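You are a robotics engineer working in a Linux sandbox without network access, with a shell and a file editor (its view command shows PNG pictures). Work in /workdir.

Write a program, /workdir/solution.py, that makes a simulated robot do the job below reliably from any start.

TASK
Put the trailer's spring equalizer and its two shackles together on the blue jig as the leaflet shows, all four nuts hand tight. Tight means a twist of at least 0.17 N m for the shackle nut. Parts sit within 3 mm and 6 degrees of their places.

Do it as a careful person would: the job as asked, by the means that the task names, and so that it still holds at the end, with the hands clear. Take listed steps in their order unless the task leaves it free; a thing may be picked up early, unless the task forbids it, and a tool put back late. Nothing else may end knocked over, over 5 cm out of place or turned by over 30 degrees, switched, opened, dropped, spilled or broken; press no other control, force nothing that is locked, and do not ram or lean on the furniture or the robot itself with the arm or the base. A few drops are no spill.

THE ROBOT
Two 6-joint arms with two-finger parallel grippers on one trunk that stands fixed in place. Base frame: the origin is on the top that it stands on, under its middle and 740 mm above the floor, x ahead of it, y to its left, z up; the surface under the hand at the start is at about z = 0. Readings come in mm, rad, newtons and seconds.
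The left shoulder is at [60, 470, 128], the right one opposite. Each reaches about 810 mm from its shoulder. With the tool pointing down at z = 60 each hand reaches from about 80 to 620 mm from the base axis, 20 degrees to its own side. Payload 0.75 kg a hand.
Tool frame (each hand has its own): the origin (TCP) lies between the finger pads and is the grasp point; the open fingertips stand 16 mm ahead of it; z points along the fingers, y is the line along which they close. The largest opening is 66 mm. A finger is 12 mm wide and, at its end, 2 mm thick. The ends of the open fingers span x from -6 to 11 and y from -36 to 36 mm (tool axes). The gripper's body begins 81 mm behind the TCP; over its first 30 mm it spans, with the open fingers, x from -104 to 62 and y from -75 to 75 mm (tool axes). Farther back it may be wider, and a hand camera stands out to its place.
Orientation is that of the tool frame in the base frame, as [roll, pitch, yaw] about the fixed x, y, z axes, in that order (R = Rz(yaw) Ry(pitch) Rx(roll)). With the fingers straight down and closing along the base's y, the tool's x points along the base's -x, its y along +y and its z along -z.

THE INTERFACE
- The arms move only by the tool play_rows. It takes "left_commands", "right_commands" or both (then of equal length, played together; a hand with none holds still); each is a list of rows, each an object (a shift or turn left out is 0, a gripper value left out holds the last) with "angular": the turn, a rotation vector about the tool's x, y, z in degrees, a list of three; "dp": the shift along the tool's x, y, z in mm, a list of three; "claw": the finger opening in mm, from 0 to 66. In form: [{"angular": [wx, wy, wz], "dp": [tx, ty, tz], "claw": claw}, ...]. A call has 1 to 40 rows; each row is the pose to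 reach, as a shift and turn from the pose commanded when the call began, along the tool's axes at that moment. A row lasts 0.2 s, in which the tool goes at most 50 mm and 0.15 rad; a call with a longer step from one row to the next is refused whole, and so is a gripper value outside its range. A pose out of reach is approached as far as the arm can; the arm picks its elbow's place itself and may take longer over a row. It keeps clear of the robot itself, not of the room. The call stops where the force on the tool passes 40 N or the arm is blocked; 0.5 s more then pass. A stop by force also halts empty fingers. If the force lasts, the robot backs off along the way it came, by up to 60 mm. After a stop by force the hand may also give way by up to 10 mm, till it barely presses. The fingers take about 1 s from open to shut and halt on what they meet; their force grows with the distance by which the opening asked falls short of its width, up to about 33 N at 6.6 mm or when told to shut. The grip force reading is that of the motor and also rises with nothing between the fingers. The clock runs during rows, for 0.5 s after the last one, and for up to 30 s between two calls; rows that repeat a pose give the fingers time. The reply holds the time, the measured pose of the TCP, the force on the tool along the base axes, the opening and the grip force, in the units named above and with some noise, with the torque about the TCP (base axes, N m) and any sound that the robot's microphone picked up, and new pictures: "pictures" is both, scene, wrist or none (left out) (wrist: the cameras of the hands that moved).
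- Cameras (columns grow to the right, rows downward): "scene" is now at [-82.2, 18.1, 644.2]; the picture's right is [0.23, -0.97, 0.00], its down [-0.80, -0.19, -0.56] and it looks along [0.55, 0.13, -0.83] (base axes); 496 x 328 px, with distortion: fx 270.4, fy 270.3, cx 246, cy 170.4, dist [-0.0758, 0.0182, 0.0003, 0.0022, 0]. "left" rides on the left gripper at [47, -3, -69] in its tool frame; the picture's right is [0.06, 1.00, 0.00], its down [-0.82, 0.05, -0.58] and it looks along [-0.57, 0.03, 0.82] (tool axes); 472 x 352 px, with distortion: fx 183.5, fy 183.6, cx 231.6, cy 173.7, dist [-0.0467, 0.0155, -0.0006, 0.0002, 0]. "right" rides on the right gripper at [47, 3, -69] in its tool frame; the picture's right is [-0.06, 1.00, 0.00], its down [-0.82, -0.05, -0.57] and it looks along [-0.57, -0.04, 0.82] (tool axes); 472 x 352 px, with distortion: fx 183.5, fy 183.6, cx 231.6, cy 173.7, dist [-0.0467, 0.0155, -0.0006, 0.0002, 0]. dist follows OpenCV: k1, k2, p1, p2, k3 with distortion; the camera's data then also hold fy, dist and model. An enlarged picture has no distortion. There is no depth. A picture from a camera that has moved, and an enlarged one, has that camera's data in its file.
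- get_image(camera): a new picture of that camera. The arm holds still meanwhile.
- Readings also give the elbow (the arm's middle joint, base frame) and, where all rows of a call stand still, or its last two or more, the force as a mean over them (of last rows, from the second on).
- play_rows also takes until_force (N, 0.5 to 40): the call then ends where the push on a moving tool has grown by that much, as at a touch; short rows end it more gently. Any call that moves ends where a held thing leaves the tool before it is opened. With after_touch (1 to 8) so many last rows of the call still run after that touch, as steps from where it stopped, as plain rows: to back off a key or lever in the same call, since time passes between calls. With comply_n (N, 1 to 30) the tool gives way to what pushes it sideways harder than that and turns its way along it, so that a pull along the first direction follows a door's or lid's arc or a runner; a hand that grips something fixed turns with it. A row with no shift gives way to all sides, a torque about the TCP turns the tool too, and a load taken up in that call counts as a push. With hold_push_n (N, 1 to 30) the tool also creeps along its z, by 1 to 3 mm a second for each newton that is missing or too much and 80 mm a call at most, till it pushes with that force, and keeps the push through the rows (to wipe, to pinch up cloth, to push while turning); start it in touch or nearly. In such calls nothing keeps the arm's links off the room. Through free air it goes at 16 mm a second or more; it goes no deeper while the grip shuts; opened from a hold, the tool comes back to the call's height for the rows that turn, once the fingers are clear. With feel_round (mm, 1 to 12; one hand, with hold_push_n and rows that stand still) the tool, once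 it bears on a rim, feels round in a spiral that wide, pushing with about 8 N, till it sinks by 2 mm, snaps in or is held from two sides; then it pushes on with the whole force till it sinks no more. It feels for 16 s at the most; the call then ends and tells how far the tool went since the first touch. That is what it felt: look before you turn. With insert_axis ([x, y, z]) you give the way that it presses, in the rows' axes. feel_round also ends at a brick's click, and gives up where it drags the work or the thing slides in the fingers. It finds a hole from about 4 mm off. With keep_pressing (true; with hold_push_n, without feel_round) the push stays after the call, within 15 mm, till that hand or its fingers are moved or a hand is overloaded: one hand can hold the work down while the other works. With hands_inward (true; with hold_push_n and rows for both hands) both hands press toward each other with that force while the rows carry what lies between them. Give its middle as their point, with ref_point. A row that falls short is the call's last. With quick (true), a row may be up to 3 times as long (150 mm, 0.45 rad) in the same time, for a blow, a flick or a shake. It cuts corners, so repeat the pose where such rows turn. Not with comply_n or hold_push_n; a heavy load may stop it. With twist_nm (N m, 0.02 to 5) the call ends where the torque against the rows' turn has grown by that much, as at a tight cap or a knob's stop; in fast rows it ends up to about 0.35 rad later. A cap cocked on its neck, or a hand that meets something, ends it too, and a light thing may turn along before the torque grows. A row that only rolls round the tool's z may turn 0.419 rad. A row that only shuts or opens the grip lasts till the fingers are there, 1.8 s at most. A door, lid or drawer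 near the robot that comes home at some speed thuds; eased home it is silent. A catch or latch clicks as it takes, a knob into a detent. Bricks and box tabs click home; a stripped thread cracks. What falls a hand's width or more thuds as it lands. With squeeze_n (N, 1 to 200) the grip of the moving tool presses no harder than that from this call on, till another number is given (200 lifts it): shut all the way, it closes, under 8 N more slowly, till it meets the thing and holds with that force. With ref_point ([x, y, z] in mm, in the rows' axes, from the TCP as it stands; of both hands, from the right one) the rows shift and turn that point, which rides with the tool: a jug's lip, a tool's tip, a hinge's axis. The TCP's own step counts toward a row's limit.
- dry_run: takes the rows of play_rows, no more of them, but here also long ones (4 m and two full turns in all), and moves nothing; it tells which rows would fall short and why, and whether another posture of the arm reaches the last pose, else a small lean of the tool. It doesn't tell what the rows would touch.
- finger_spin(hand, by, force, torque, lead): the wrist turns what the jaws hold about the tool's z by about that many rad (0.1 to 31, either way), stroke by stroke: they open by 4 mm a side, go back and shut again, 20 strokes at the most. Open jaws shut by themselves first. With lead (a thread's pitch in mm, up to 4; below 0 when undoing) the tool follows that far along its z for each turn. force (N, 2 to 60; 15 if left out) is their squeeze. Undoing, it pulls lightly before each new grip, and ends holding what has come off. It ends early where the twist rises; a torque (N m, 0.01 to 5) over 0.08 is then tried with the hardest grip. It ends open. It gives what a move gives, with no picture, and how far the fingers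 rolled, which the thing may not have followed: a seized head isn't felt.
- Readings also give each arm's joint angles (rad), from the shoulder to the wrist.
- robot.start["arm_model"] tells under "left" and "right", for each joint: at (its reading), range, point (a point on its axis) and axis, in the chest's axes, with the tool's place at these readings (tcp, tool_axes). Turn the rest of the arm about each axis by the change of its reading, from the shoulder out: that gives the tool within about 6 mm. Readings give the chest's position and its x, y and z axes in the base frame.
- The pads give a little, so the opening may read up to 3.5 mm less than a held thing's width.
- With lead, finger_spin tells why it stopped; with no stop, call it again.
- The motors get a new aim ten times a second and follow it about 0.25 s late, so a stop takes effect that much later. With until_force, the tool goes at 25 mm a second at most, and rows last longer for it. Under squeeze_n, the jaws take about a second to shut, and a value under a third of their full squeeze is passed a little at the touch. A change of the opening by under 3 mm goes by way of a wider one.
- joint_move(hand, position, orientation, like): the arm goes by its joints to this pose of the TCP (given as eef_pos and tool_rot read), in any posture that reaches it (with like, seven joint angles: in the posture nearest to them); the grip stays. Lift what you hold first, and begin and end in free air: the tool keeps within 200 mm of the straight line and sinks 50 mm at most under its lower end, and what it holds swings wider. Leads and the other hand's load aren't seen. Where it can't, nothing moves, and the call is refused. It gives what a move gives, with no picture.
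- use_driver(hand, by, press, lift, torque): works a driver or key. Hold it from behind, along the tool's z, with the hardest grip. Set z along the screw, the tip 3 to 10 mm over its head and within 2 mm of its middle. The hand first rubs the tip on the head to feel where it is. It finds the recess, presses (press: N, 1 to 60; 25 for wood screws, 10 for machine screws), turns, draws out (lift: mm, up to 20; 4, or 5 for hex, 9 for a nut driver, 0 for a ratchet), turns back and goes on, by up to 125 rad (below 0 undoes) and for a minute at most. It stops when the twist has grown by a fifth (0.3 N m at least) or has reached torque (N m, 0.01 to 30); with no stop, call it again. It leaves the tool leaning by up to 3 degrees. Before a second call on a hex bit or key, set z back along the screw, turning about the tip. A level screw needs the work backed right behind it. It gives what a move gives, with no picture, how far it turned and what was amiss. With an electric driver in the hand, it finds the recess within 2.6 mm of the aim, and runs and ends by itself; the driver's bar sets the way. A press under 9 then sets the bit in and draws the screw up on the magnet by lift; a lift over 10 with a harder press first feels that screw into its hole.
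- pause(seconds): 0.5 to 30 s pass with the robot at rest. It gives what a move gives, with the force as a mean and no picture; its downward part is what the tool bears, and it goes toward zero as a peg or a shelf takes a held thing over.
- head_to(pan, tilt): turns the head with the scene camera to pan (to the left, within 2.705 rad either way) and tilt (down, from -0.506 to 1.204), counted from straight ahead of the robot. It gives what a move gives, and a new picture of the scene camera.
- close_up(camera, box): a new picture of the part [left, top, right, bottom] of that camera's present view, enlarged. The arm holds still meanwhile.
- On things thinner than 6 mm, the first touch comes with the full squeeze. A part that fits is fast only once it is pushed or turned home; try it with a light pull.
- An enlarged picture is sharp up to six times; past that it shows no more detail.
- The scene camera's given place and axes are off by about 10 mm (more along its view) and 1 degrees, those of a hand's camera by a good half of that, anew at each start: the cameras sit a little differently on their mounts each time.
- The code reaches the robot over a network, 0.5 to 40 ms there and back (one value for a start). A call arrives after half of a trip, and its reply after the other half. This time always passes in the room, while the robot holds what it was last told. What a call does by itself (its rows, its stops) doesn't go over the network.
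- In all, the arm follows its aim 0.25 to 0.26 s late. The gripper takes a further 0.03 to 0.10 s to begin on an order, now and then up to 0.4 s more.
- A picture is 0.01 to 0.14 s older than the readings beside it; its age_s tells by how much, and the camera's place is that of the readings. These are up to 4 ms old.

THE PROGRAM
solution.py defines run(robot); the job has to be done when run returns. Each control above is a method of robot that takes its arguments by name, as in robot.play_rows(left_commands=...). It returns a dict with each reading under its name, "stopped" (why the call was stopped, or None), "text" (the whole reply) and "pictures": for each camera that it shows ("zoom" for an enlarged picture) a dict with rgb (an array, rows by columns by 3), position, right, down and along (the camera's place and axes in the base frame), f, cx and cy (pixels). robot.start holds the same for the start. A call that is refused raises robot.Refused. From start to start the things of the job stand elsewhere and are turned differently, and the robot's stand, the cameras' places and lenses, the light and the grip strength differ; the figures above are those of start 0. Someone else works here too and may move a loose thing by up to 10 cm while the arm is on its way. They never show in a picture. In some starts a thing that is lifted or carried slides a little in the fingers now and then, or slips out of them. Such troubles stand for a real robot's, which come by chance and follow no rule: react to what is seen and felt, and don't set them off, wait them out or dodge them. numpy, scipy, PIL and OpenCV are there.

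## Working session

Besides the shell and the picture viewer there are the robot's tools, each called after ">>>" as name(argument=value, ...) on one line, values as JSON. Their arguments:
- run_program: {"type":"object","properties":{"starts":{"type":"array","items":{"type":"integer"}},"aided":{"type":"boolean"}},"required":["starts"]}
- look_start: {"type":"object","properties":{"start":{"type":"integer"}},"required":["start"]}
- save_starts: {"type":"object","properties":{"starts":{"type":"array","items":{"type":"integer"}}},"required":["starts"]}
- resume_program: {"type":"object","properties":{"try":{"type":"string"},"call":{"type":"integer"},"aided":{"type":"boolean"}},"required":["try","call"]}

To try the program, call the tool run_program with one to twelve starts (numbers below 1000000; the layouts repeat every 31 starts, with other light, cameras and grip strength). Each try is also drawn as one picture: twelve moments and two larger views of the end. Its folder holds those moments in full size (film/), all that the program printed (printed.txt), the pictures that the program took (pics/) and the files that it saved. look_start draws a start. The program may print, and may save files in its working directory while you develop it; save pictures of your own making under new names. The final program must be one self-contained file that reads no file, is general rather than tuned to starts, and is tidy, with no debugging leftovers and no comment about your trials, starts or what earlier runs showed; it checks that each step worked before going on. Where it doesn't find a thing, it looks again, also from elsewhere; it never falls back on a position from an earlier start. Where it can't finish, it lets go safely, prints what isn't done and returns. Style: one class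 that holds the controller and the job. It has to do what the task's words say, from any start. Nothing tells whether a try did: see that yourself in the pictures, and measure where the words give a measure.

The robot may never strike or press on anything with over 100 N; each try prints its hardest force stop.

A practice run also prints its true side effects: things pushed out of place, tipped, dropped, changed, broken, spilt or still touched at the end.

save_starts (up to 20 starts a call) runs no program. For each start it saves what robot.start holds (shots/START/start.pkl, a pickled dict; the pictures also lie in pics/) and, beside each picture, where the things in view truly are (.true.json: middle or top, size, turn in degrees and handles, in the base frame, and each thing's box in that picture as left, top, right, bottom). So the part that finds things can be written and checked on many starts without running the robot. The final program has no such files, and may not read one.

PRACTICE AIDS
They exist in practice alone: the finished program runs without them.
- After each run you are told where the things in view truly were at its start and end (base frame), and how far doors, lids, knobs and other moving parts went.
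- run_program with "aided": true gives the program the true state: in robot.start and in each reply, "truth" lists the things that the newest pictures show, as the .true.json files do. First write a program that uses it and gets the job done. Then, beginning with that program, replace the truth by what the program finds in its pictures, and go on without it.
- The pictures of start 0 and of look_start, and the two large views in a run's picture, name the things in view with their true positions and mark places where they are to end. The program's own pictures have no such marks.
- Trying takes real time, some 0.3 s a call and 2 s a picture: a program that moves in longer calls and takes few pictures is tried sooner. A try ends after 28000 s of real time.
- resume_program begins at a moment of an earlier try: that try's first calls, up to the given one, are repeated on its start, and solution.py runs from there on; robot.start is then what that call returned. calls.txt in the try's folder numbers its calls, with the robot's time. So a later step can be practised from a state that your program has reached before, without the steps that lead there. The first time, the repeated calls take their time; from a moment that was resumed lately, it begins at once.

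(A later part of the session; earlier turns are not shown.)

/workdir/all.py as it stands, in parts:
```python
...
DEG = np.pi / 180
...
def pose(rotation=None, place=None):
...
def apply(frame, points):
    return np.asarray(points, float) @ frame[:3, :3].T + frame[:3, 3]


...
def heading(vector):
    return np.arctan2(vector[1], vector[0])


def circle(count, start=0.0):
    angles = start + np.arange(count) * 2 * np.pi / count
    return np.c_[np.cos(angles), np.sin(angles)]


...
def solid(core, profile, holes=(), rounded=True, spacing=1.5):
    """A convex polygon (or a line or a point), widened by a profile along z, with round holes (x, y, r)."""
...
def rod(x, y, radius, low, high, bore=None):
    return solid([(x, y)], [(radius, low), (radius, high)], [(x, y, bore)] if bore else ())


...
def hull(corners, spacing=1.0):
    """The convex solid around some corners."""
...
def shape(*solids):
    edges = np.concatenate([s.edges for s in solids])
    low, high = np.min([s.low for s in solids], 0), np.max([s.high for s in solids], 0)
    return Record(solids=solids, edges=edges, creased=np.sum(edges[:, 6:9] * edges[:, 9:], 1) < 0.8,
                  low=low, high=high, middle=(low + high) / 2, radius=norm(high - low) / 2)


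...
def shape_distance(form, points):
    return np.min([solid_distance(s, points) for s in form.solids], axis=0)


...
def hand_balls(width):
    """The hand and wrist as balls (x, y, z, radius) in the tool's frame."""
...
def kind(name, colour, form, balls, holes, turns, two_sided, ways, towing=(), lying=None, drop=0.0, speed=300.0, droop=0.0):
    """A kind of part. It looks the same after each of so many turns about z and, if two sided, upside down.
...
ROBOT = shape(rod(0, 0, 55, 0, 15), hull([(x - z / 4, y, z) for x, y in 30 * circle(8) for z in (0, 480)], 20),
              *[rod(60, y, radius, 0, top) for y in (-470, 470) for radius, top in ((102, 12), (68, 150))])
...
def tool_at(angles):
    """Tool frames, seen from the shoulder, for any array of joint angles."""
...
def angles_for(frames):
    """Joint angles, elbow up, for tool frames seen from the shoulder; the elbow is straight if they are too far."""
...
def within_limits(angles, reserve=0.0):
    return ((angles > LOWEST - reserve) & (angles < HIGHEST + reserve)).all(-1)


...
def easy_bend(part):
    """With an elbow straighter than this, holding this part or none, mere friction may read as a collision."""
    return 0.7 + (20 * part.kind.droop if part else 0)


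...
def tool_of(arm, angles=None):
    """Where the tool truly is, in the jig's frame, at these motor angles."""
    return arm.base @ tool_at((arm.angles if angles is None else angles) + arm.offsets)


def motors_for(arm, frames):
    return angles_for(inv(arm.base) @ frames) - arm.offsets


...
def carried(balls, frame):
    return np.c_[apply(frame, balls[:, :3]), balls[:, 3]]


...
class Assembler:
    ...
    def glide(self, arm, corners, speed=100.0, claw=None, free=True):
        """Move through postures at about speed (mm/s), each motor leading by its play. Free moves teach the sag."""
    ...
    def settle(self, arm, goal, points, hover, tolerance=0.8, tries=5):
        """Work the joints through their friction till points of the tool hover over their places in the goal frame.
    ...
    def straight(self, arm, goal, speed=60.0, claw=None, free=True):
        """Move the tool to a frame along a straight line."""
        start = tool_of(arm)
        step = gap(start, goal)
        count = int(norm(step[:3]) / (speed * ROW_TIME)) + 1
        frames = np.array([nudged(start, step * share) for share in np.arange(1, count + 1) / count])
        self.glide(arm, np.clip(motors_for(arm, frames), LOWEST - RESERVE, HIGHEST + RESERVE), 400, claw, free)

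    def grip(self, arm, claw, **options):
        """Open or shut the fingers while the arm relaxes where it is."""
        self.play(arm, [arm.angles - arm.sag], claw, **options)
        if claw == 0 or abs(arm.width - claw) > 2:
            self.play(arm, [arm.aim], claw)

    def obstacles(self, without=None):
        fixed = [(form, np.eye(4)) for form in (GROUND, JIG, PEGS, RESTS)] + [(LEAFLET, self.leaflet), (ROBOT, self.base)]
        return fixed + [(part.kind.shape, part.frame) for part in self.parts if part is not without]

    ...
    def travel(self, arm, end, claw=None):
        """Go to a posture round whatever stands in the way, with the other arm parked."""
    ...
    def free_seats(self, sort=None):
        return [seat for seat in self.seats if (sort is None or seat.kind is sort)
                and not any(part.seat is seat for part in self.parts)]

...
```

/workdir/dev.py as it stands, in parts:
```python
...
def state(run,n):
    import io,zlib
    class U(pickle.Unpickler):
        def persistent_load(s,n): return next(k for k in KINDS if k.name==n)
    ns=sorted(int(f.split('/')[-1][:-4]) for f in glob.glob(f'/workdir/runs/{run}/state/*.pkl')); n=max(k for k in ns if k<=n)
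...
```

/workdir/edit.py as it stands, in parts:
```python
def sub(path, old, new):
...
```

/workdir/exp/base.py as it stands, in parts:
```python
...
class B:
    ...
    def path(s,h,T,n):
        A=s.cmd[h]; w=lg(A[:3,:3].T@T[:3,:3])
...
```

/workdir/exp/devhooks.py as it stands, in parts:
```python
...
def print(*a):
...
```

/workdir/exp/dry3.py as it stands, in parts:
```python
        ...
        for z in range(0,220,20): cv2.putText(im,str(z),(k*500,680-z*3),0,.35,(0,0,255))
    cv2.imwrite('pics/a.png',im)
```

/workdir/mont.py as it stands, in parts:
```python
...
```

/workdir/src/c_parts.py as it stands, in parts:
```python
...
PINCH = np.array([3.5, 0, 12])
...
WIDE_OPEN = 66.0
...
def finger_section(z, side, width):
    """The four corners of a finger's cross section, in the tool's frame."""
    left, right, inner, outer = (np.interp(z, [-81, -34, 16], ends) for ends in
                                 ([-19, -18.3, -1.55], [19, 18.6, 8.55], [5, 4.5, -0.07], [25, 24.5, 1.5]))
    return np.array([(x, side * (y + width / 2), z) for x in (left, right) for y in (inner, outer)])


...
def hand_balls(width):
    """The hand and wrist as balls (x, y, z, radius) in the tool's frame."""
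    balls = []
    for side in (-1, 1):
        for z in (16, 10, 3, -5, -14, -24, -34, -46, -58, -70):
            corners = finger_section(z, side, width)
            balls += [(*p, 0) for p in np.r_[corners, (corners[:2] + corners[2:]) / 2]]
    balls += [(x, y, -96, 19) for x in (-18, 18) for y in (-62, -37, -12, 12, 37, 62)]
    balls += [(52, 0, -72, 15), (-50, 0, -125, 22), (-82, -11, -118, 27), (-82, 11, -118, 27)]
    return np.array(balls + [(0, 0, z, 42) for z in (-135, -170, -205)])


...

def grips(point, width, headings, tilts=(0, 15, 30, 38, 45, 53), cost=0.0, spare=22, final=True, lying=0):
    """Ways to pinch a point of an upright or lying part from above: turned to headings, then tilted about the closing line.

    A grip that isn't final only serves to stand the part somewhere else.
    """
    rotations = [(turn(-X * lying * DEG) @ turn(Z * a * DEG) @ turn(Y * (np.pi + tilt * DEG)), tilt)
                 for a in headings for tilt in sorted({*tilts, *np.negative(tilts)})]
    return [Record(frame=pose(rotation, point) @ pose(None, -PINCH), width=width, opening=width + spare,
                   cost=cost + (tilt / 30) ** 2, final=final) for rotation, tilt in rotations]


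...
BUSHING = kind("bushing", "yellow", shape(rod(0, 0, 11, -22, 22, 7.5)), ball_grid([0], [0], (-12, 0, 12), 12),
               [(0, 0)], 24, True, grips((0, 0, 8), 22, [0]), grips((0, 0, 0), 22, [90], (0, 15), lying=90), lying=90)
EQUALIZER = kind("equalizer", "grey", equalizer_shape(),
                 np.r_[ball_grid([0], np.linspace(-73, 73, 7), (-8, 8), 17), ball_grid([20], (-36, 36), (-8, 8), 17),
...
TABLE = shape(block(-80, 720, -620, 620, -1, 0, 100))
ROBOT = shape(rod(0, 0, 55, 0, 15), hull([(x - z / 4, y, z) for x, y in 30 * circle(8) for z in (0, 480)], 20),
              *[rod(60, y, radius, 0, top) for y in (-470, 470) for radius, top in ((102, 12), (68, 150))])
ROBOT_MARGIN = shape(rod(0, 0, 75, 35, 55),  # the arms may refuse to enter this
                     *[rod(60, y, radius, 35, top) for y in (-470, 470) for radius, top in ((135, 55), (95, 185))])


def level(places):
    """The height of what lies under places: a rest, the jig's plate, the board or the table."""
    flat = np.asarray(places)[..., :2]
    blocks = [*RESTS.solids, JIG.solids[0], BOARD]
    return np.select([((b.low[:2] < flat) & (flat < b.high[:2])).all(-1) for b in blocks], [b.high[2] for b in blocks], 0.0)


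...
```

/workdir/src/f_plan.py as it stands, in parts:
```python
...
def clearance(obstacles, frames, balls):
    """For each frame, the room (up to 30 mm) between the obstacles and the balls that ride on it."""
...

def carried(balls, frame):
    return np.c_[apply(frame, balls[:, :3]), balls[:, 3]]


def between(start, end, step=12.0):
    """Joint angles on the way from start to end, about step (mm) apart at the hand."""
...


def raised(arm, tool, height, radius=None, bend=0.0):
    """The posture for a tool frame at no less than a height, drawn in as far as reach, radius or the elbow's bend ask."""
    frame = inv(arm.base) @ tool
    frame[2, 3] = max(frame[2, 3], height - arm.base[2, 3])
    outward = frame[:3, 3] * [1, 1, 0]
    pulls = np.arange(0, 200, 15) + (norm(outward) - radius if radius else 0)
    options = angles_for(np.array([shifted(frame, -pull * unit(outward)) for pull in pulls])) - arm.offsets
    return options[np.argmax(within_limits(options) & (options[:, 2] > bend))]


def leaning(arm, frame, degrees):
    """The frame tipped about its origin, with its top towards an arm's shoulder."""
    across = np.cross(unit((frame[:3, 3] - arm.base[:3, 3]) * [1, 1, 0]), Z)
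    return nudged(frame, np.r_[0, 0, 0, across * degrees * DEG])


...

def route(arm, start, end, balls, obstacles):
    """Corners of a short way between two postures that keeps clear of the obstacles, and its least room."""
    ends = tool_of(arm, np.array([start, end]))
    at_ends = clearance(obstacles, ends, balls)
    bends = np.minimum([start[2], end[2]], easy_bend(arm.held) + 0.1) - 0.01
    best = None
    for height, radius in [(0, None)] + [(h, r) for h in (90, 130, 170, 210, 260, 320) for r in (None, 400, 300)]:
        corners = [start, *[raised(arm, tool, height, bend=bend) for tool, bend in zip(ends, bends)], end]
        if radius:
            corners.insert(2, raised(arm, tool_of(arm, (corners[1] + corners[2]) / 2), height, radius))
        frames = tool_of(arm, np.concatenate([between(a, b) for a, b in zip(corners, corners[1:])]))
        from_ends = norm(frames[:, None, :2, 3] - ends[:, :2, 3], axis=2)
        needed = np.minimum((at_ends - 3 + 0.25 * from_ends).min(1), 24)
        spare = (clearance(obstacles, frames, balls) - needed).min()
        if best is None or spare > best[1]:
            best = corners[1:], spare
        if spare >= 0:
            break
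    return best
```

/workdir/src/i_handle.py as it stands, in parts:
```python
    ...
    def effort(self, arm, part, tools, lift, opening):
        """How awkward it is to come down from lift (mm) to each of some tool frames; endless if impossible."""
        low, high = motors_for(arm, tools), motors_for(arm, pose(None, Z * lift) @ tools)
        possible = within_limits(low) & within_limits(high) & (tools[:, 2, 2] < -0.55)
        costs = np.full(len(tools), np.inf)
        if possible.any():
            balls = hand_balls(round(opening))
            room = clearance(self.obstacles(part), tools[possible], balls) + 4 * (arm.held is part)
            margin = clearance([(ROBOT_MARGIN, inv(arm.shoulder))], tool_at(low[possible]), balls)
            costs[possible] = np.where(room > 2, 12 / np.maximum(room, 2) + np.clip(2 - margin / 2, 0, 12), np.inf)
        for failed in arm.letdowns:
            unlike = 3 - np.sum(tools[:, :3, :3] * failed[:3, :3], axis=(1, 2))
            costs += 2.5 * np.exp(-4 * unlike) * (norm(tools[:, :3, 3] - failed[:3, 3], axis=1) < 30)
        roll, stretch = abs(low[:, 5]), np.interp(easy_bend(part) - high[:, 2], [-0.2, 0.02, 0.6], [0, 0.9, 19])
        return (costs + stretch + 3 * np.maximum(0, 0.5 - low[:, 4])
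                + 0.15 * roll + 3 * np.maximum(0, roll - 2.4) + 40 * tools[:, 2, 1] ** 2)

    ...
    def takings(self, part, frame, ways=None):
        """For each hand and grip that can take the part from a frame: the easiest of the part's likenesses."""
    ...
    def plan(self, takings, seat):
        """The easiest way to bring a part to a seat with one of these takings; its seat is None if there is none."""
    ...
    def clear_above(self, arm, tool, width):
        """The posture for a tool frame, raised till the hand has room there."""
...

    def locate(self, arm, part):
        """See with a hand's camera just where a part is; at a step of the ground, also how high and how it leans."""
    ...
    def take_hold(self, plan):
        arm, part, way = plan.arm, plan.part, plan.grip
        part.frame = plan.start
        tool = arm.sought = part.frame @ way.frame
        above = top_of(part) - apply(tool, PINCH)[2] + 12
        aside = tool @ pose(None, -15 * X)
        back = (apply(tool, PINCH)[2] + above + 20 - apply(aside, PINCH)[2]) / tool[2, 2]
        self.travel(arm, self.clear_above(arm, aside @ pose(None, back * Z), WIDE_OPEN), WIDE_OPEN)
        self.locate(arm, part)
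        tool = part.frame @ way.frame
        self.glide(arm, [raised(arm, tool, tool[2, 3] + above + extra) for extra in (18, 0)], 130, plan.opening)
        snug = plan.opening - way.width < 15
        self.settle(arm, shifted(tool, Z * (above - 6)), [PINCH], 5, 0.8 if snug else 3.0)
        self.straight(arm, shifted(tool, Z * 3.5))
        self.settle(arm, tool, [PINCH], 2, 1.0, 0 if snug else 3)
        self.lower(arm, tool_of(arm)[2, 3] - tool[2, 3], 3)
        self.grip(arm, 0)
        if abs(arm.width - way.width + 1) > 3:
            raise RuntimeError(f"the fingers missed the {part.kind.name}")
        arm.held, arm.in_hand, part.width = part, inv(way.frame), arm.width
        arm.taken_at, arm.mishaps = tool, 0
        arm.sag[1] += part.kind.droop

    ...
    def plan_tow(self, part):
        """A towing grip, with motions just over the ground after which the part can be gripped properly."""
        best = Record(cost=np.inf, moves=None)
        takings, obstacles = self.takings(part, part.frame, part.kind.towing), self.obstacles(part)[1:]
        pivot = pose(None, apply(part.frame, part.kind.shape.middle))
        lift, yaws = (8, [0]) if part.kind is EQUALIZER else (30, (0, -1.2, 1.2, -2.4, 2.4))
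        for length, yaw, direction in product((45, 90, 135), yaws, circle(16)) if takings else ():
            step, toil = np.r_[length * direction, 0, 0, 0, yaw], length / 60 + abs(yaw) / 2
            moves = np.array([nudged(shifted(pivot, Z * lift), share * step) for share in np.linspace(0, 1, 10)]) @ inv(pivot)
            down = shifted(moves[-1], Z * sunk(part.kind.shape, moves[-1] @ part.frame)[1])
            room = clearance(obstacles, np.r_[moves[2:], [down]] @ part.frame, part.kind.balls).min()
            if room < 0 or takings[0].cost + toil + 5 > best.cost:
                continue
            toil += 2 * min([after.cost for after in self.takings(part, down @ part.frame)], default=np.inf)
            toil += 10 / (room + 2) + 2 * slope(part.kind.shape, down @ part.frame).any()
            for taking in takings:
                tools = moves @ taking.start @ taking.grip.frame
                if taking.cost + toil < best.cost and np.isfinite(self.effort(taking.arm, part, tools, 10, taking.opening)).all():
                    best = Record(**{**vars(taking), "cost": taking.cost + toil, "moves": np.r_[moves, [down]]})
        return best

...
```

```bash
cd /workdir && cat exp/plans.py; cat exp/rand.py; cat exp/fake.py
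```

```text
import sys,json
from dev import *
KIND={'link':LINK,'bushing':BUSHING,'equalizer':EQUALIZER,'strap':STRAP,'washer':WASHER,'nut':NUT}
def things_of(s):
    out=[]
    for f in sorted(glob.glob(f'shots/{s}/pics/*.true.json')):
        d=json.load(open(f)); d=d if isinstance(d,list) else d['things']
        for t in d:
            if t['name'].split()[-1] in KIND and not any(norm(np.array(t['centre'])-o['centre'])<2 for o in out): out.append(t)
    return out
def world(s):
    st=pickle.load(open(f'shots/{s}/start.pkl','rb')); a=Assembler(Record(start=st)); things=things_of(s)
    J=np.array(max([t['centre'] for t in things if 'strap' in t['name']],key=lambda c:c[1]))*[1,1,0]+[-55,175,0]
    a.base=pose(None,-J)
    for arm in a.arms: arm.given_base=a.base@arm.shoulder; set_model(arm,np.zeros(15)); arm.angles=PARKED.copy()
    for t in things:
        k=KIND[t['name'].split()[-1]]; R=turn(Z*(t['yaw']+(90 if k is not NUT else 0))*DEG)@turn(X*t['tilt']*DEG)
        a.parts.append(Record(kind=k,seat=None,frame=pose(R,np.array(t['centre'])-J)@pose(None,{'link':[0,0,-41.5],'equalizer':[-20,0,0]}.get(k.name,[0,0,0]))))
    return a,J
if __name__=='__main__':
  for s in map(int,sys.argv[1:]):
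    a,J=world(s); S=seats(); out=[]; t0=time.time()
    for k in KIND.values():
        for it in range(14):
            free=[x for x in S if x.kind is k and not any(p.seat is x for p in a.parts)]; loose=[p for p in a.parts if p.kind is k and not p.seat]
            if not free or not loose: break
            plan=a.choose(free,[a.takings(p,p.frame) for p in loose])
            if plan.seat is None: out.append('FAIL %s %s'%(k.name,[(p.frame[:3,3]+J).round().astype(int).tolist() for p in loose])); break
            out.append('%s%s%d%s:%.0f'%(k.name[0].upper(),plan.arm.name[0],round(angle_between(plan.grip.frame[:3,2],-Z)/DEG),'' if plan.seat.final else '*',plan.cost))
            if k is LINK and plan.start[2,2]<.5:
                plan.part.frame=plan.start; plan.arm.held=plan.part; plan.arm.in_hand=inv(plan.grip.frame); a.glide=lambda arm,c,*x,**y:out.append('(arc %d)'%(len(c)-1)); a.measure_held=lambda arm:False; a.tip_up(plan.arm); plan.arm.held=None
            plan.part.frame=plan.seat.frame; plan.part.seat=plan.seat if plan.seat.final else None
    print(s,J[:2].astype(int),'%.0fs'%(time.time()-t0),' '.join(out))
from plans import *
W=[world(s) for s in range(16)]
def mid(p): return apply(p.frame,p.kind.shape.middle)
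def gapto(p,obs): 
    P=apply(p.frame,p.kind.shape.edges[::4,:3]); return min(shape_distance(f,apply(inv(fr),P)).min() for f,fr in obs)
if sys.argv[1]=='stats':
    for k in KINDS:
        if k in (STRAP,WASHER) if False else k.name in('strap','washer'): continue
        M=np.array([mid(p) for a,J in W for p in a.parts if p.kind is k]); G=[gapto(p,[(o.kind.shape,o.frame) for o in a.parts if o is not p]) for a,J in W for p in a.parts if p.kind is k]; F=[gapto(p,a.obstacles(p)[1:6]) for a,J in W for p in a.parts if p.kind is k]
        print(k.name,M.min(0),M.max(0),np.sort(G)[:6].round(),np.sort(F)[:6].round())
    sys.exit()
for seed in (map(int,sys.argv[2:]) if sys.argv[1]=='why' else range(int(sys.argv[1]),int(sys.argv[2]))):
    rng=np.random.default_rng(seed); a,_=world(seed%16); J=np.array([rng.choice([305,355,405]),rng.choice([15,-35,-85]),0]); a.base=pose(None,-J); a.leaflet=pose(None,Y*rng.uniform(-40,85))
    for arm in a.arms: arm.given_base=a.base@arm.shoulder; set_model(arm,np.zeros(15))
    a.parts=[p for p in a.parts if p.kind.name in('strap','washer')]
    for k in [EQUALIZER]+[LINK]*2+[BUSHING]*5+[NUT]*4:
        pool=[p for w,_ in W for p in w.parts if p.kind is k]
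        while True:
            o=pool[rng.integers(len(pool))]; R=turn(Z*rng.uniform(0,6.3))@turn(X*(0 if abs(o.frame[2,2])>.5 else (98 if k is LINK else 90))*DEG)
            f=pose(R,mid(o)+np.r_[rng.uniform(-45,45,2),0]-R@k.shape.middle); f=shifted(f,Z*sunk(k.shape,f)[1]); p=Record(kind=k,frame=f,seat=None)
            if gapto(p,a.obstacles()[1:6])>3 and gapto(p,a.obstacles()[6:])>8 and level(sunk(k.shape,f)[0])==level(mid(p))<10: break
        a.parts.append(p)
    out=[]
    for it in range(40):
        if not a.free_seats(): break
        k=a.free_seats()[0].kind; loose=[p for p in a.parts if p.kind is k and not p.seat]
        early=[a.plan_stopover(a.takings(p,p.frame),a.free_seats(NUT)[0]) for p in a.parts if p.kind is NUT is not k and behind_jig(p) and a.takings(p,p.frame)]
        if early and early[0].seat: early[0].part.frame=early[0].seat.frame; out.append('early'); continue
        if k.name in('strap','washer') and seed%3: loose[0].seat=a.free_seats()[0]; loose[0].frame=loose[0].seat.frame; continue
        plan=a.choose(a.free_seats(k),[a.takings(p,p.frame) for p in loose])
        if plan.seat is None and len(out)<4:
            t0=time.time(); t=min(map(a.plan_tow,loose),key=lambda o:o.cost)
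            if t.moves is not None: t.part.frame=t.moves[-1]@t.part.frame; out.append('tow %s %.0f %.0fs'%(k.name,t.cost,time.time()-t0)); continue
        if plan.seat is None:
            p=loose[0]
            if sys.argv[1]=='why':
                rows=[]
                for arm,g,S in product(a.arms,k.grips,k.symmetries):
                    t=p.frame@S@g.frame; q=motors_for(arm,t); over=np.maximum(0,np.maximum(LOWEST-q,q-HIGHEST))
                    if t[2,2]<-.55 and over[2]<.2:
                        rooms=[float(clearance([o],t,hand_balls(g.width+8))) for o in a.obstacles(p)]; rows.append((over.max()*50+max(0,2-min(rooms)),'%s slant %d q%d over %.2f room %.0f obs %d'%(arm.name[0],np.arccos(-t[2,2])/DEG,over.argmax()+1,over.max(),min(rooms),np.argmin(rooms))))
                out.append([r for _,r in sorted(rows)[:2]])
            out.append('FAIL %s jig%s base%s up%.1f takings%d'%(k.name,mid(p).round(),(mid(p)+J).round(),p.frame[2,2],len(a.takings(p,p.frame)))); p.seat=a.free_seats()[0]; p.frame=p.seat.frame; continue
        plan.part.frame=plan.seat.frame; plan.part.seat=plan.seat if plan.seat.final else None
    if out or it>26: print(seed,J[:2],it,out,flush=True)
import dev, copy
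from collections import Counter
from plans import *
def trial(s,p):
    rng=np.random.default_rng(s); w,J=world(s); st=w.robot.start; T=w.parts
    while sum(x.kind is NUT for x in T)<4: T.append(Record(kind=NUT,seat=None,frame=pose(None,(-150,-100-45*len(T)%200,15))))
    for x in T: x.tight=False
    class R:
        class Refused(Exception): pass
        start=st; q={'left':w.arms[0].aim.copy(),'right':w.arms[1].aim.copy()}; width={'left':66,'right':66}; want=20; torque=0; t=0; n=0
        def reply(s,stopped=None):
            r={'stopped':stopped,'text':''}; s.n+=1
            for k in s.q:
                f=pose(None,SHOULDERS[k])@tool_at(s.q[k]+USUAL_SAG); r.update({k+'_tool_rot':Rotation.from_matrix(f[:3,:3]).as_euler('xyz'),k+'_eef_pos':f[:3,3],k+'_width':s.width[k],k+'_ft_force':[0,0,0],k+'_ft_torque':[0,0,s.torque]})
            return r
        def play_rows(s,left_commands=None,right_commands=None,twist_nm=None,quick=False):
            k='left' if left_commands else 'right'; rows=left_commands or right_commands; t0=tool_at(s.q[k]); last=np.eye(4); arm=a.arms[k=='right']; s.t+=.2*len(rows)+.5
            stop=rng.integers(len(rows)) if rng.random()<p else -1
            for i,r in enumerate(rows):
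                f=pose(turn(np.array(r['angular'])*DEG),r['dp']); g=gap(last,f); last=f
                if norm(g[:3])>50*(1+2*quick) or norm(g[3:])>.15*(1+2*quick): print('LONG ROW',g,quick); raise s.Refused('long')
                if 'claw' in r and not (r['claw']==0 and s.width[k]==0): s.width[k]=r['claw'] or s.want
                s.q[k]=angles_for(t0@f)
                if i==stop:
                    if arm.held and rng.random()<.5: s.width[k]=0
                    return s.reply('force')
            s.torque=0
            if arm.held and arm.held.kind is NUT:
                z=(tool_of(arm)@arm.in_hand)[2,3]
                if twist_nm: arm.in_hand=shifted(arm.in_hand,Z*1.2)
                if z<94.5:
                    s.torque=.4
                    if twist_nm: s.q[k]=angles_for(t0); return s.reply('the torque grew')
            return s.reply()
        def joint_move(s,hand,position,orientation): s.q[hand]=angles_for(inv(pose(None,SHOULDERS[hand]))@pose(Rotation.from_euler('xyz',orientation).as_matrix(),position)); return s.reply()
        def pause(s,seconds): return s.reply()
        def head_to(s,**k): return s.reply()
        def close_up(s,camera,box):
            L=dict(st['pictures'][camera]); L['rgb']=np.zeros((12,12,3),np.uint8)
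            if camera!='scene':
                arm=a.arms[camera=='right']; f=arm.shoulder@tool_at(s.q[camera]+USUAL_SAG)@arm.given_mount; L.update(position=f[:3,3],right=f[:3,0],down=f[:3,1],along=f[:3,2])
            return {'pictures':{'zoom':L}}
    r=R(); a=Assembler(r)
    dev.search=lambda v,m,g,*x,**k: Record(frame=g[0],score=.8 if rng.random()>3*p else .2,count=100,information=np.eye(6)*10)
    dev.blue_plates=lambda v:[(J,0)]; dev.find_leaflet=lambda v:np.eye(4)
    dev.find_parts=lambda v,sorts,t:[Record(kind=x.kind,frame=x.frame,merit=1.3) for x in T if any(x.kind is k for k in sorts) and not any(norm(x.frame[:3,3]-o.frame[:3,3])<5 for o in a.parts)]
    th=a.take_hold; out=[]
    def take(plan): r.want=plan.grip.width-1; out.append('%s%s%s'%(plan.part.kind.name[0].upper(),plan.arm.name[0],'~' if not hasattr(plan,'seat') else '' if plan.seat.final else '*')); th(plan)
    a.take_hold=take; t0=time.time(); msgs=[]; dev.print=lambda *x:msgs.append(' '.join(x)); a.work()
    print(s,'cpu %.0f sim %.0f calls %d'%(time.time()-t0,r.t,r.n),' '.join(out),dict(Counter(m[:45] for m in msgs)))
for s in sys.argv[2:]: trial(int(s),float(sys.argv[1]))
```

```bash
cd /workdir && cat exp/base.py; cat > /tmp/p.py <<'E'
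import sys; sys.path.insert(0,'exp')
from dry4 import *
Dm=[d for d in D if d.mast and d.short<14.5]; print(len(Dm))
B=np.array([carried(hand_balls(d.width),d.g) for d in Dm])
d=shape_distance(shape(*ROBOT.solids[:2]),B[...,:3])-B[...,3]
print(np.percentile(d.min(1),[0,5,25,50,75,95,100]))
im=np.full((900,1500,3),255,np.uint8)
for i in range(len(Dm)):
    for k in range(B.shape[1]):
        x,y,z,r=B[i,k]; col=(0,0,0) if k<120 else (120,120,120) if k<132 else (0,0,255) if k==132 else (255,0,0) if k<136 else (0,160,0)
        if np.hypot(x,y)-r<160 and z<290: cv2.circle(im,(int((np.hypot(x,y)-r)*3),int(880-z*3)),int(k>=120),col,-1)
        if max(abs(x),abs(y))<150 and z<140:
            j=0 if z<25 else 1 if z<50 else 2 if z<90 else 3
            cv2.circle(im,(int(750+500*(j%2)+x*1.5),int(225+450*(j//2)-y*1.5)),int(k>=120),col,-1)
for j in range(4):
    for r in (40,60,80): cv2.circle(im,(750+500*(j%2),225+450*(j//2)),int(r*1.5),(0,0,255),1)
for x in range(0,166,20): cv2.putText(im,str(x),(x*3,898),0,.35,(0,0,255))
for x in range(0,290,20): cv2.putText(im,str(x),(0,880-x*3),0,.35,(0,0,255))
cv2.imwrite('pics/a.png',im)
E
time ./py /tmp/p.py
```

```text
import time, pickle, os
import numpy as np, cv2
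from scipy.spatial.transform import Rotation as Rot
def T_(R=None,p=None):
    T=np.eye(4)
    if R is not None: T[:3,:3]=R
    if p is not None: T[:3,3]=p
    return T
def rv(v): return Rot.from_rotvec(v).as_matrix()
def lg(R): return Rot.from_matrix(R).as_rotvec()
inv=np.linalg.inv
DOWN=np.diag([-1.,1,-1])
def down(p,yaw=0,tilt=0):
    return T_(rv([0,0,np.radians(yaw)])@rv([0,-np.radians(tilt),0])@DOWN,p)
class B:
    def __init__(s,robot):
        s.r=robot; s.last=robot.start; s.log=[]
        s.cmd={h:s.read(h) for h in('left','right')}
        s.t0=time.time()
        s.rec('start',robot.start)
    def read(s,h): return T_(Rot.from_euler('xyz',s.last[h+'_tool_rot']).as_matrix(),s.last[h+'_eef_pos'])
    def rec(s,tag,r):
        if 'left_eef_pos' in r: s.last=r
        s.log.append(dict(tag=tag,r=r,last={k:v for k,v in s.last.items() if k!='pictures'},cmd={h:T.copy() for h,T in s.cmd.items()},wall=time.time()-s.t0)); return r
    def rows(s,h,Ts,claw=None):
        out=[]
        for T in Ts:
            D=inv(s.cmd[h])@T
            row=dict(dp=D[:3,3].tolist(),angular=np.degrees(lg(D[:3,:3])).tolist())
            if claw is not None: row['claw']=claw
            out.append(row)
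        return out
    def path(s,h,T,n):
        A=s.cmd[h]; w=lg(A[:3,:3].T@T[:3,:3])
        return [T_(A[:3,:3]@rv(w*k/n),A[:3,3]+(T[:3,3]-A[:3,3])*k/n) for k in range(1,n+1)]
    def move(s,tag='move',step=30,hold=0,claw=None,kw={},**goal):
        n=1
        for h,T in goal.items():
            D=inv(s.cmd[h])@T
            n=max(n,int(np.ceil(max(np.linalg.norm(D[:3,3])/step,np.linalg.norm(lg(D[:3,:3]))/0.13))))
        a={h+'_commands':s.rows(h,s.path(h,T,n)+[T]*hold,claw) for h,T in goal.items()}
        r=s.r.play_rows(**a,**kw)
        s.cmd.update(goal)
        if r['stopped']: print('STOP',tag,r['stopped'])
        return s.rec(tag,r)
    def zoom(s,cam,box,tag='zoom'):
        return s.rec(tag+':'+cam,s.r.close_up(camera=cam,box=[int(round(b)) for b in box]))
    def img(s,cam,tag='img'): return s.rec(tag+':'+cam,s.r.get_image(camera=cam))
    def save(s): pickle.dump(s.log,open('log.pkl','wb'))
def Rx(a): return rv([a,0,0])
def Ry(a): return rv([0,a,0])
def Rz(a): return rv([0,0,a])
RT=np.array([[0,0,1.],[0,1,0],[-1,0,0]])
SH={'left':np.array([60,470,128.2]),'right':np.array([60,-470,128.2])}
SG={'left':np.array([-1,1,1,-1,1,-1.]),'right':np.ones(6)}
def getq(r,h): return np.array(r[h+'_joint angles'])[[0,1,3,4,5,6]]*SG[h]
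def frames(h,q):
    T0=T_(Rz(q[0]),SH[h]); T1=T0@T_(Ry(q[1])); T2=T1@T_(Ry(q[2]-np.pi/2),[59.55,0,300]); T3=T2@T_(Rx(q[3]),[300,0,0]); T4=T3@T_(Ry(q[4])); T5=T4@T_(Rx(q[5]))
    return [T0,T1,T2,T3,T4,T5,T5@T_(RT,[199.8,0,0])]
def fk(h,q): return frames(h,q)[-1]
def ik(h,T):
    w=T[:3,3]-199.8*T[:3,2]-SH[h]; q0=np.arctan2(w[1],w[0]); r=np.hypot(w[0],w[1]); d=np.hypot(r,w[2]); a=np.hypot(59.55,300); b=300
    if d>a+b: return None
    al=np.arccos((a*a+d*d-b*b)/(2*a*d)); be=np.arccos((a*a+b*b-d*d)/(2*a*b)); o=np.arctan2(59.55,300)
    q1=np.arctan2(r,w[2])-al-o; q2=np.pi-be+o
    M=(Rz(q0)@Ry(q1+q2-np.pi/2)).T@T[:3,:3]@RT.T
    return np.array([q0,q1,q2,np.arctan2(M[1,0],-M[2,0]),np.arccos(np.clip(M[0,0],-1,1)),np.arctan2(M[0,1],M[0,2])])
195
[-14.53  -7.67   0.94   7.32  16.51  24.79  31.28]
real	0m1.637s
user	0m1.535s
sys	0m0.071s
```

View /workdir/pics/a.png

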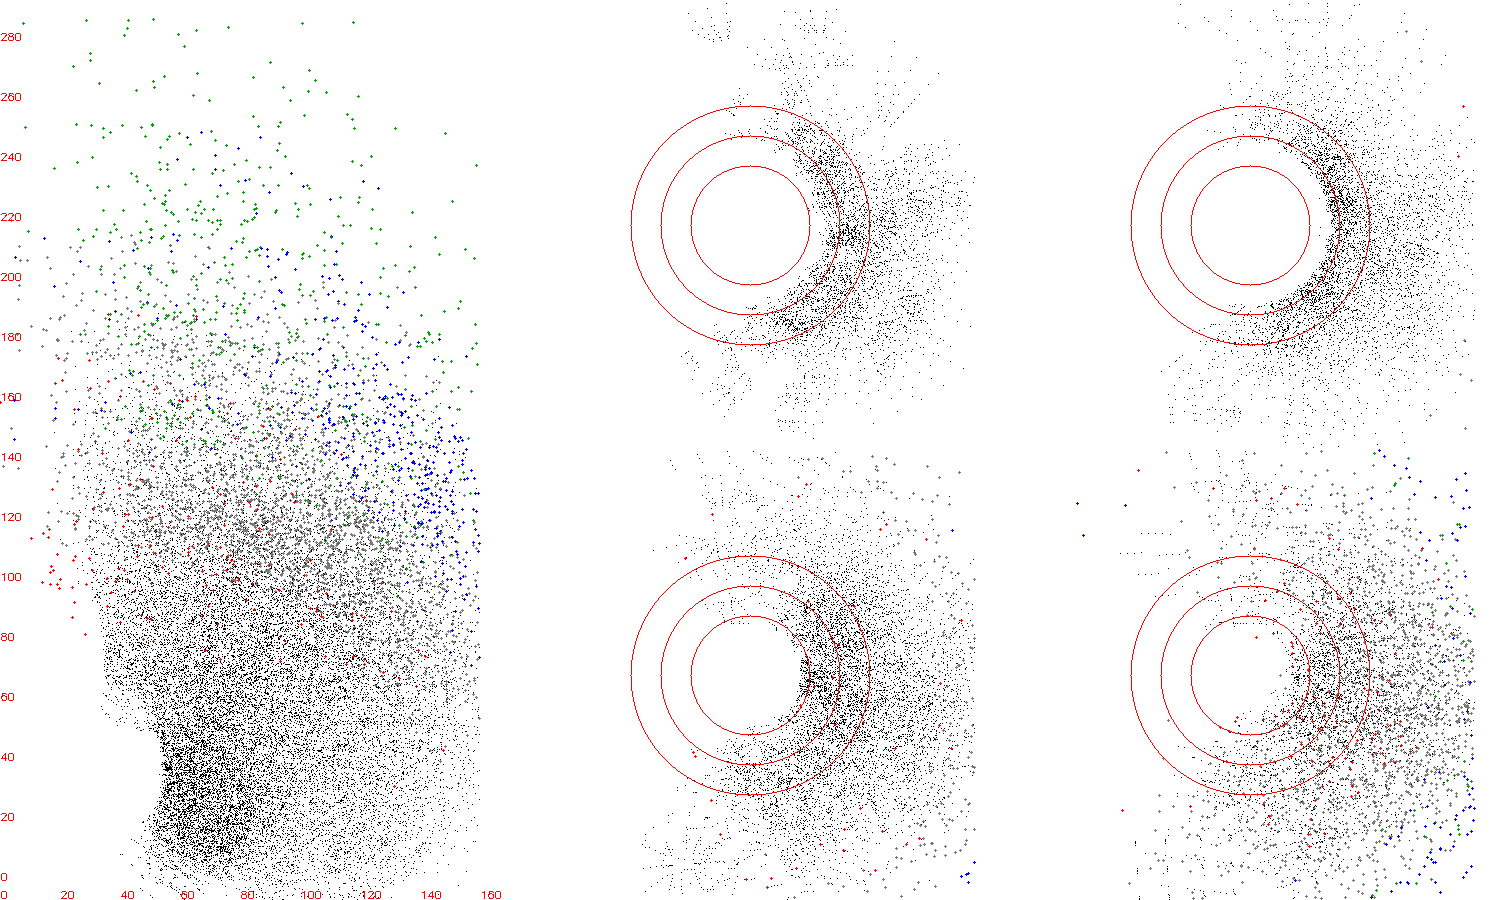

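```bash
cd /workdir && W=260 ./lg 031_start65 640 700 "parts#|Setback" | head; W=200 ./lg 031_start67 265 275 "fit#" | head -5; cat > /tmp/p.py <<'E'
from dev import *
a=state('031_start65',656)
for p in a.parts:
    if not p.seat: print(p.kind.name,apply(inv(a.base),p.frame[:3,3]),heading(p.frame[:,0])/DEG,p.frame[2,2],[apply(inv(x.base),p.frame[:3,3]) for x in a.arms])
print([x.model for x in a.arms])
E
./py /tmp/p.py
```

```text
 656 1047.1 Setback: no nut can be gripped.
 674 1071.6 parts#171 nu 1.25 [-177 -392 15] 0
 674 1071.6 Setback: no nut can be gripped.
 689 1085.0 parts#173 nu 1.24 [-177 -392 15] 0
 689 1085.0 Setback: no nut can be gripped.
 268 494.6 fit#64 table_views<survey 0.81 1419 [0.1 -0.2 -0.4 -0.0 -0.1 0.0]
 270 527.9 fit#66 measure<locate 0.75 168 [-0.9 -0.1 -3.2 -1.0 0.1 -0.3]
nut [ 181.21 -472.2    15.57] 21.60488855676767 0.9999999925879801 [array([ 122.39, -939.02, -112.79]), array([ 120.03,   -5.37, -112.46])]
[array([ -0.02,   0.01,  -0.01,   0.11,   0.  ,  -0.01, -12.42, -24.45,  -0.4 ,  -0.31,  -0.25,  -2.65,  -0.  ,   0.  ,   0.01]), array([ -0.  ,  -0.01,   0.  ,   0.02,  -0.02,  -0.07, -10.07, -18.09,  -0.73,   5.33,  -7.9 ,  -6.94,  -0.01,  -0.  ,   0.01])]
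```

```bash
cd /workdir && cat > /tmp/p.py <<'E'
from dev import *
a=cv2.imread('runs/031_start65/fit/171.jpg'); print(a.shape); h,w=a.shape[:2]
a=a[h*2//5:,w*2//3:]; b=cv2.imread('runs/031_start67/fit/066.png')
b=cv2.resize(b,None,fx=a.shape[0]/b.shape[0],fy=a.shape[0]/b.shape[0])
cv2.imwrite('pics/a.png',cv2.resize(np.hstack([a,b[:a.shape[0]]]),None,fx=.9,fy=.9))
E
./py /tmp/p.py
```

```text
(1050, 1760, 3)
```

View /workdir/pics/a.png

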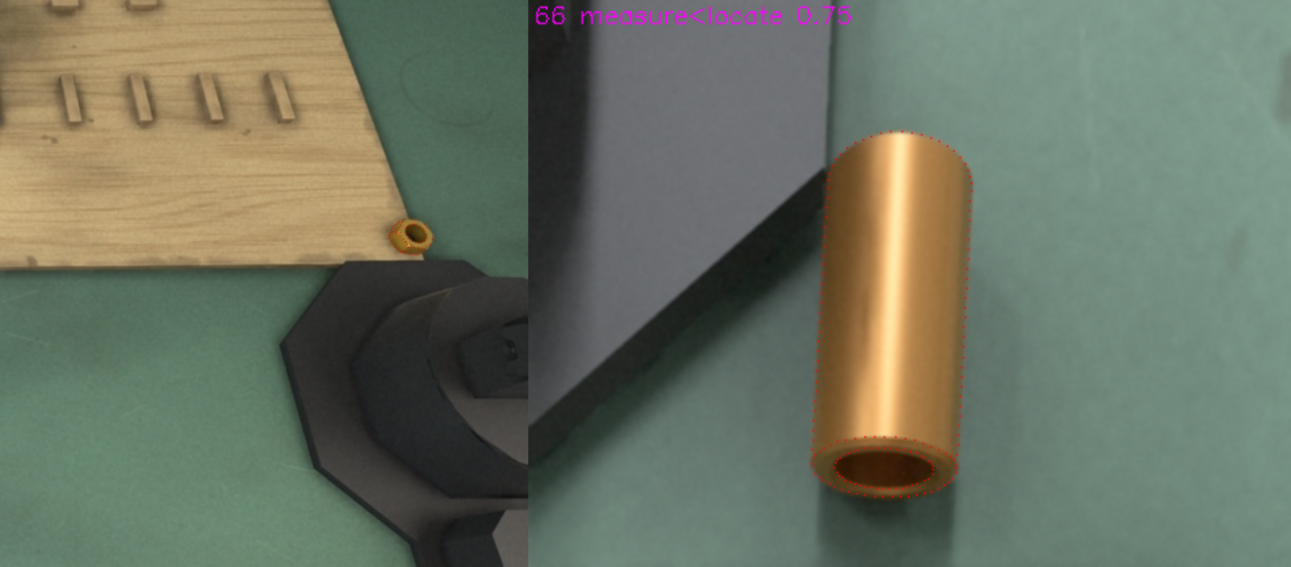

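```bash
cd /workdir && rm -rf src_v2 && cp -r src src_v2 && cat > /tmp/e.py <<'E'
from edit import *
c='src/c_parts.py'
between(c,'ROBOT = shape(','\n\ndef level','''ROBOT = shape(rod(0, 0, 55, 0, 15), hull([(x - z / 4, y, z) for x, y in 30 * circle(8) for z in (0, 480)], 20),
              *[hull([(60 + x, side + y, z) for x, y in 110 * circle(8, np.pi / 8) for z in (0, 8)], 20) for side in (-470, 470)],
              *[rod(60, side, 68, 0, 150) for side in (-470, 470)])
KEEP_OUT = shape(solid([(0, 0)], [(46, 0), (58, 30), (58, 54)]), rod(0, 0, 40, 0, 200),
                 *[solid([(104, side - 30), (104, side + 30), (41, side + 46), (0, side), (41, side - 46)],
                         [(41, 0), (68, 36), (68, 88)]) for side in (-470, 470)])
''')
sub(c,'''    balls += [(52, 0, -72, 15), (-50, 0, -125, 22), (-82, -11, -118, 27), (-82, 11, -118, 27)]
    return np.array(balls + [(0, 0, z, 42) for z in (-135, -170, -205)])''','''    balls += [(-50, 0, -125, 22), (-82, -11, -118, 27), (-82, 11, -118, 27)] + [(0, 0, z, 42) for z in (-135, -170, -205)]
    return np.array(balls + [(52, 0, -72, 15)])''')
sub(c,'''in the tool's frame."""
    balls = []''','''in the tool's frame; the last is the camera."""
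    balls = []''')
f='src/f_plan.py'
sub(f,'''def carried(''','''def leeway(arm, angles, width=WIDE_OPEN):
    """For each posture, the room between the hand and the zone round the robot's body that the arms refuse to enter."""
    balls = hand_balls(round(width))[:-1].copy()
    balls[:, 3] += np.clip(-2 - balls[:, 2] / 6, 0, 9)
    return clearance([(KEEP_OUT, inv(arm.shoulder))], tool_at(angles), balls)


def carried(''')
sub(f,'''at no less than a height, drawn in as far as reach, radius or the elbow's bend ask."""''','''at no less than a height, drawn in or out as reach, radius or the elbow's bend ask."""''')
sub(f,'np.arange(0, 200, 15) + (norm','np.array(sorted(range(-60, 200, 12), key=abs)) + (norm')
sub(f,'''    return options[np.argmax(within_limits(options) & (options[:, 2] > bend))]''','''    return next((option for option in options if within_limits(option) and option[2] > bend and leeway(arm, option) > 6),
                options[0])''')
between(f,'def route(','    best = None','''def route(arm, start, end, balls, obstacles):
    """Corners of a short way between two postures that keeps clear of the obstacles, and its least room."""
    def room(angles):
        return np.minimum(clearance(obstacles, tool_of(arm, angles), balls), leeway(arm, angles) + 12)

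    ends, at_ends = tool_of(arm, np.array([start, end])), room(np.array([start, end]))
    bends = np.minimum([start[2], end[2]], easy_bend(arm.held) + 0.1) - 0.01
''')
between(f,'        frames = tool_of(arm, np.concatenate','        if best is None','''        way = np.concatenate([between(a, b) for a, b in zip(corners, corners[1:])])
        from_ends = norm(tool_of(arm, way)[:, None, :2, 3] - ends[:, :2, 3], axis=2)
        spare = (room(way) - np.minimum((at_ends - 3 + 0.25 * from_ends).min(1), 24)).min()
''')
i='src/i_handle.py'
between(i,'            balls = hand_balls(round(opening))','        for failed in','''            room = clearance(self.obstacles(part), tools[possible], hand_balls(round(opening))) + 4 * (arm.held is part)
            margin = leeway(arm, np.array([low, (low + high) / 2])[:, possible], opening).min(0)
            costs[possible] = np.where((room > 2) & (margin > -2), 12 / np.maximum(room, 2) + np.maximum(0, 4 - margin / 2), np.inf)
''')
sub(c,'''24, True, grips((0, 0, 8), 22, [0]), grips((0, 0, 0), 22, [90], (0, 15), lying=90), lying=90)''','''24, True, grips((0, 0, 8), 22, [0]),
               grips((0, 0, 0), 22, [90], (0, 15), lying=90) + grips((0, 0, 0), 43, [0], spare=16, lying=90), lying=90)''')
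E
PYTHONPATH=. python3 /tmp/e.py; cat > /tmp/p.py <<'E'
import sys; sys.path.insert(0,'exp')
from dry4 import *
a=state('031_start65',656); A={x.name:x for x in a.arms}
for mast in (False,True):
    r=[leeway(A[d.name],angles_for(inv(A[d.name].shoulder)@d.g),d.width) for d in D if d.mast==mast and d.short<14.5]
    print(np.percentile(r,[0,1,5,25,50,75,95,99,100]))
for run,n in (('031_start65',656),('031_start67',249)):
    a=state(run,n); sort=a.free_seats()[0].kind
    for p in a.parts:
        if p.kind is sort and not p.seat:
            t0=time.time(); T=a.takings(p,p.frame); print(p.kind.name,p.frame[:3,3],'%.1fs'%(time.time()-t0))
            for t in T[:5]:
                tool=t.start@t.grip.frame; q=motors_for(t.arm,tool)
                print('  ',t.arm.name,t.grip.width,t.opening,'cost %.1f'%t.cost,'slant %.0f'%(np.arccos(-tool[2,2])/DEG),q,leeway(t.arm,q,t.opening))
            t0=time.time(); t=a.plan_tow(p); print('tow',t.cost,'%.1fs'%(time.time()-t0))
            if t.moves is not None: tool=t.start@t.grip.frame; q=motors_for(t.arm,tool); print('  ',t.arm.name,t.grip.width,t.opening,'slant %.0f'%(np.arccos(-tool[2,2])/DEG),q,leeway(t.arm,q,t.opening))
E
./py /tmp/p.py
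```

```text
[-15.54 -10.23  -6.74  -2.99  -1.47  -0.35   1.28   2.73  22.01]
[-53.03 -50.42 -35.84 -22.8   -5.94  -3.44  -2.03  -1.11   0.7 ]
nut [-176.84 -391.75   15.01] 0.3s
   right 22 30 cost 14.2 slant 30 [ 0.16 -0.07  2.52 -0.14  1.23 -0.08] 1.8046297971705485
tow inf 0.0s
bushing [-181.89  439.09   10.97] 0.1s
tow inf 29.1s
```

```bash
cd /workdir && cat > /tmp/e.py <<'E'
from edit import *
c='src/c_parts.py'; f='src/f_plan.py'; i='src/i_handle.py'
sub(c,', (58, 54)]), rod(0, 0, 40, 0, 200),',', (58, 54)]), mast(38),')
sub(c,'hull([(x - z / 4, y, z) for x, y in 30 * circle(8) for z in (0, 480)], 20),','mast(30),')
sub(c,'def grips(','''def mast(radius):
    return hull([(x - z / 4, y, z) for x, y in radius * circle(8) for z in (0, 480)], 20)


def grips(''')
sub(i,'leeway(arm, np.array([low, (low + high) / 2])[:, possible], opening).min(0)','leeway(arm, low[possible], opening)')
sub(f,'def leaning(','''def backed(tool, height):
    """The tool frame drawn back along its fingers till it is that much higher."""
    return tool @ pose(None, Z * height / tool[2, 2])


def leaning(''')
between(i,'        aside = tool @ pose(None, -15 * X)','        self.settle(arm, tool, [PINCH], 2','''        lookout = backed(tool @ pose(None, -15 * X), above + 20 + 15 * tool[2, 0])
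        self.travel(arm, self.clear_above(arm, lookout, WIDE_OPEN), WIDE_OPEN)
        self.locate(arm, part)
        tool, snug = part.frame @ way.frame, plan.opening - way.width < 15
        self.glide(arm, [raised(arm, backed(tool, above + extra), 0) for extra in (18, 0)], 130, plan.opening)
        self.settle(arm, backed(tool, above - 6), [PINCH], 5, 0.8 if snug else 3.0)
        self.straight(arm, backed(tool, 3.5))
''')
sub(i,'for share in np.linspace(0, 1, 10)]) @ inv(pivot)','for share in np.linspace(0.1, 1, 10)]) @ inv(pivot)')
E
PYTHONPATH=. python3 /tmp/e.py; ./py /tmp/p.py
```

```text
[-15.54 -10.23  -6.74  -2.99  -1.47  -0.35   1.28   2.73  22.01]
[-30.89 -26.46 -20.4   -4.87  -3.47  -2.08  10.3   16.73  18.89]
nut [-176.84 -391.75   15.01] 0.1s
   right 22 44 cost 9.2 slant 45 [ 0.19  0.16  2.41 -0.15  1.37 -0.03] 1.066843042751671
   right 25 47 cost 9.5 slant 45 [-0.1   0.17  2.39  0.01  1.39  0.1 ] 4.1758364527190395
   right 22 44 cost 9.5 slant 38 [ 0.18  0.05  2.47 -0.15  1.3  -0.05] -1.4586421309016089
   right 25 47 cost 9.6 slant 38 [-0.1   0.06  2.45  0.01  1.31  0.1 ] 2.5233095461036754
   right 22 44 cost 11.2 slant 30 [ 0.16 -0.07  2.52 -0.14  1.23 -0.08] -0.4820804354025654
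tow inf 0.0s
bushing [-181.89  439.09   10.97] 0.1s
   left 22 30 cost 16.8 slant 54 [-1.01  0.26  2.38  0.26  1.41 -2.68] -0.47644045395335866
   left 22 30 cost 16.9 slant 40 [-0.91  0.1   2.45  0.19  1.26  0.58] -1.5709266342070123
   left 22 30 cost 17.2 slant 47 [-0.96  0.17  2.42  0.24  1.35 -2.62] -1.6337852764076501
tow 12.090662552727775 13.0s
   left 43 59 slant 45 [-0.23  0.19  2.39 -0.2   1.34 -0.16] 10.401037899362251
```

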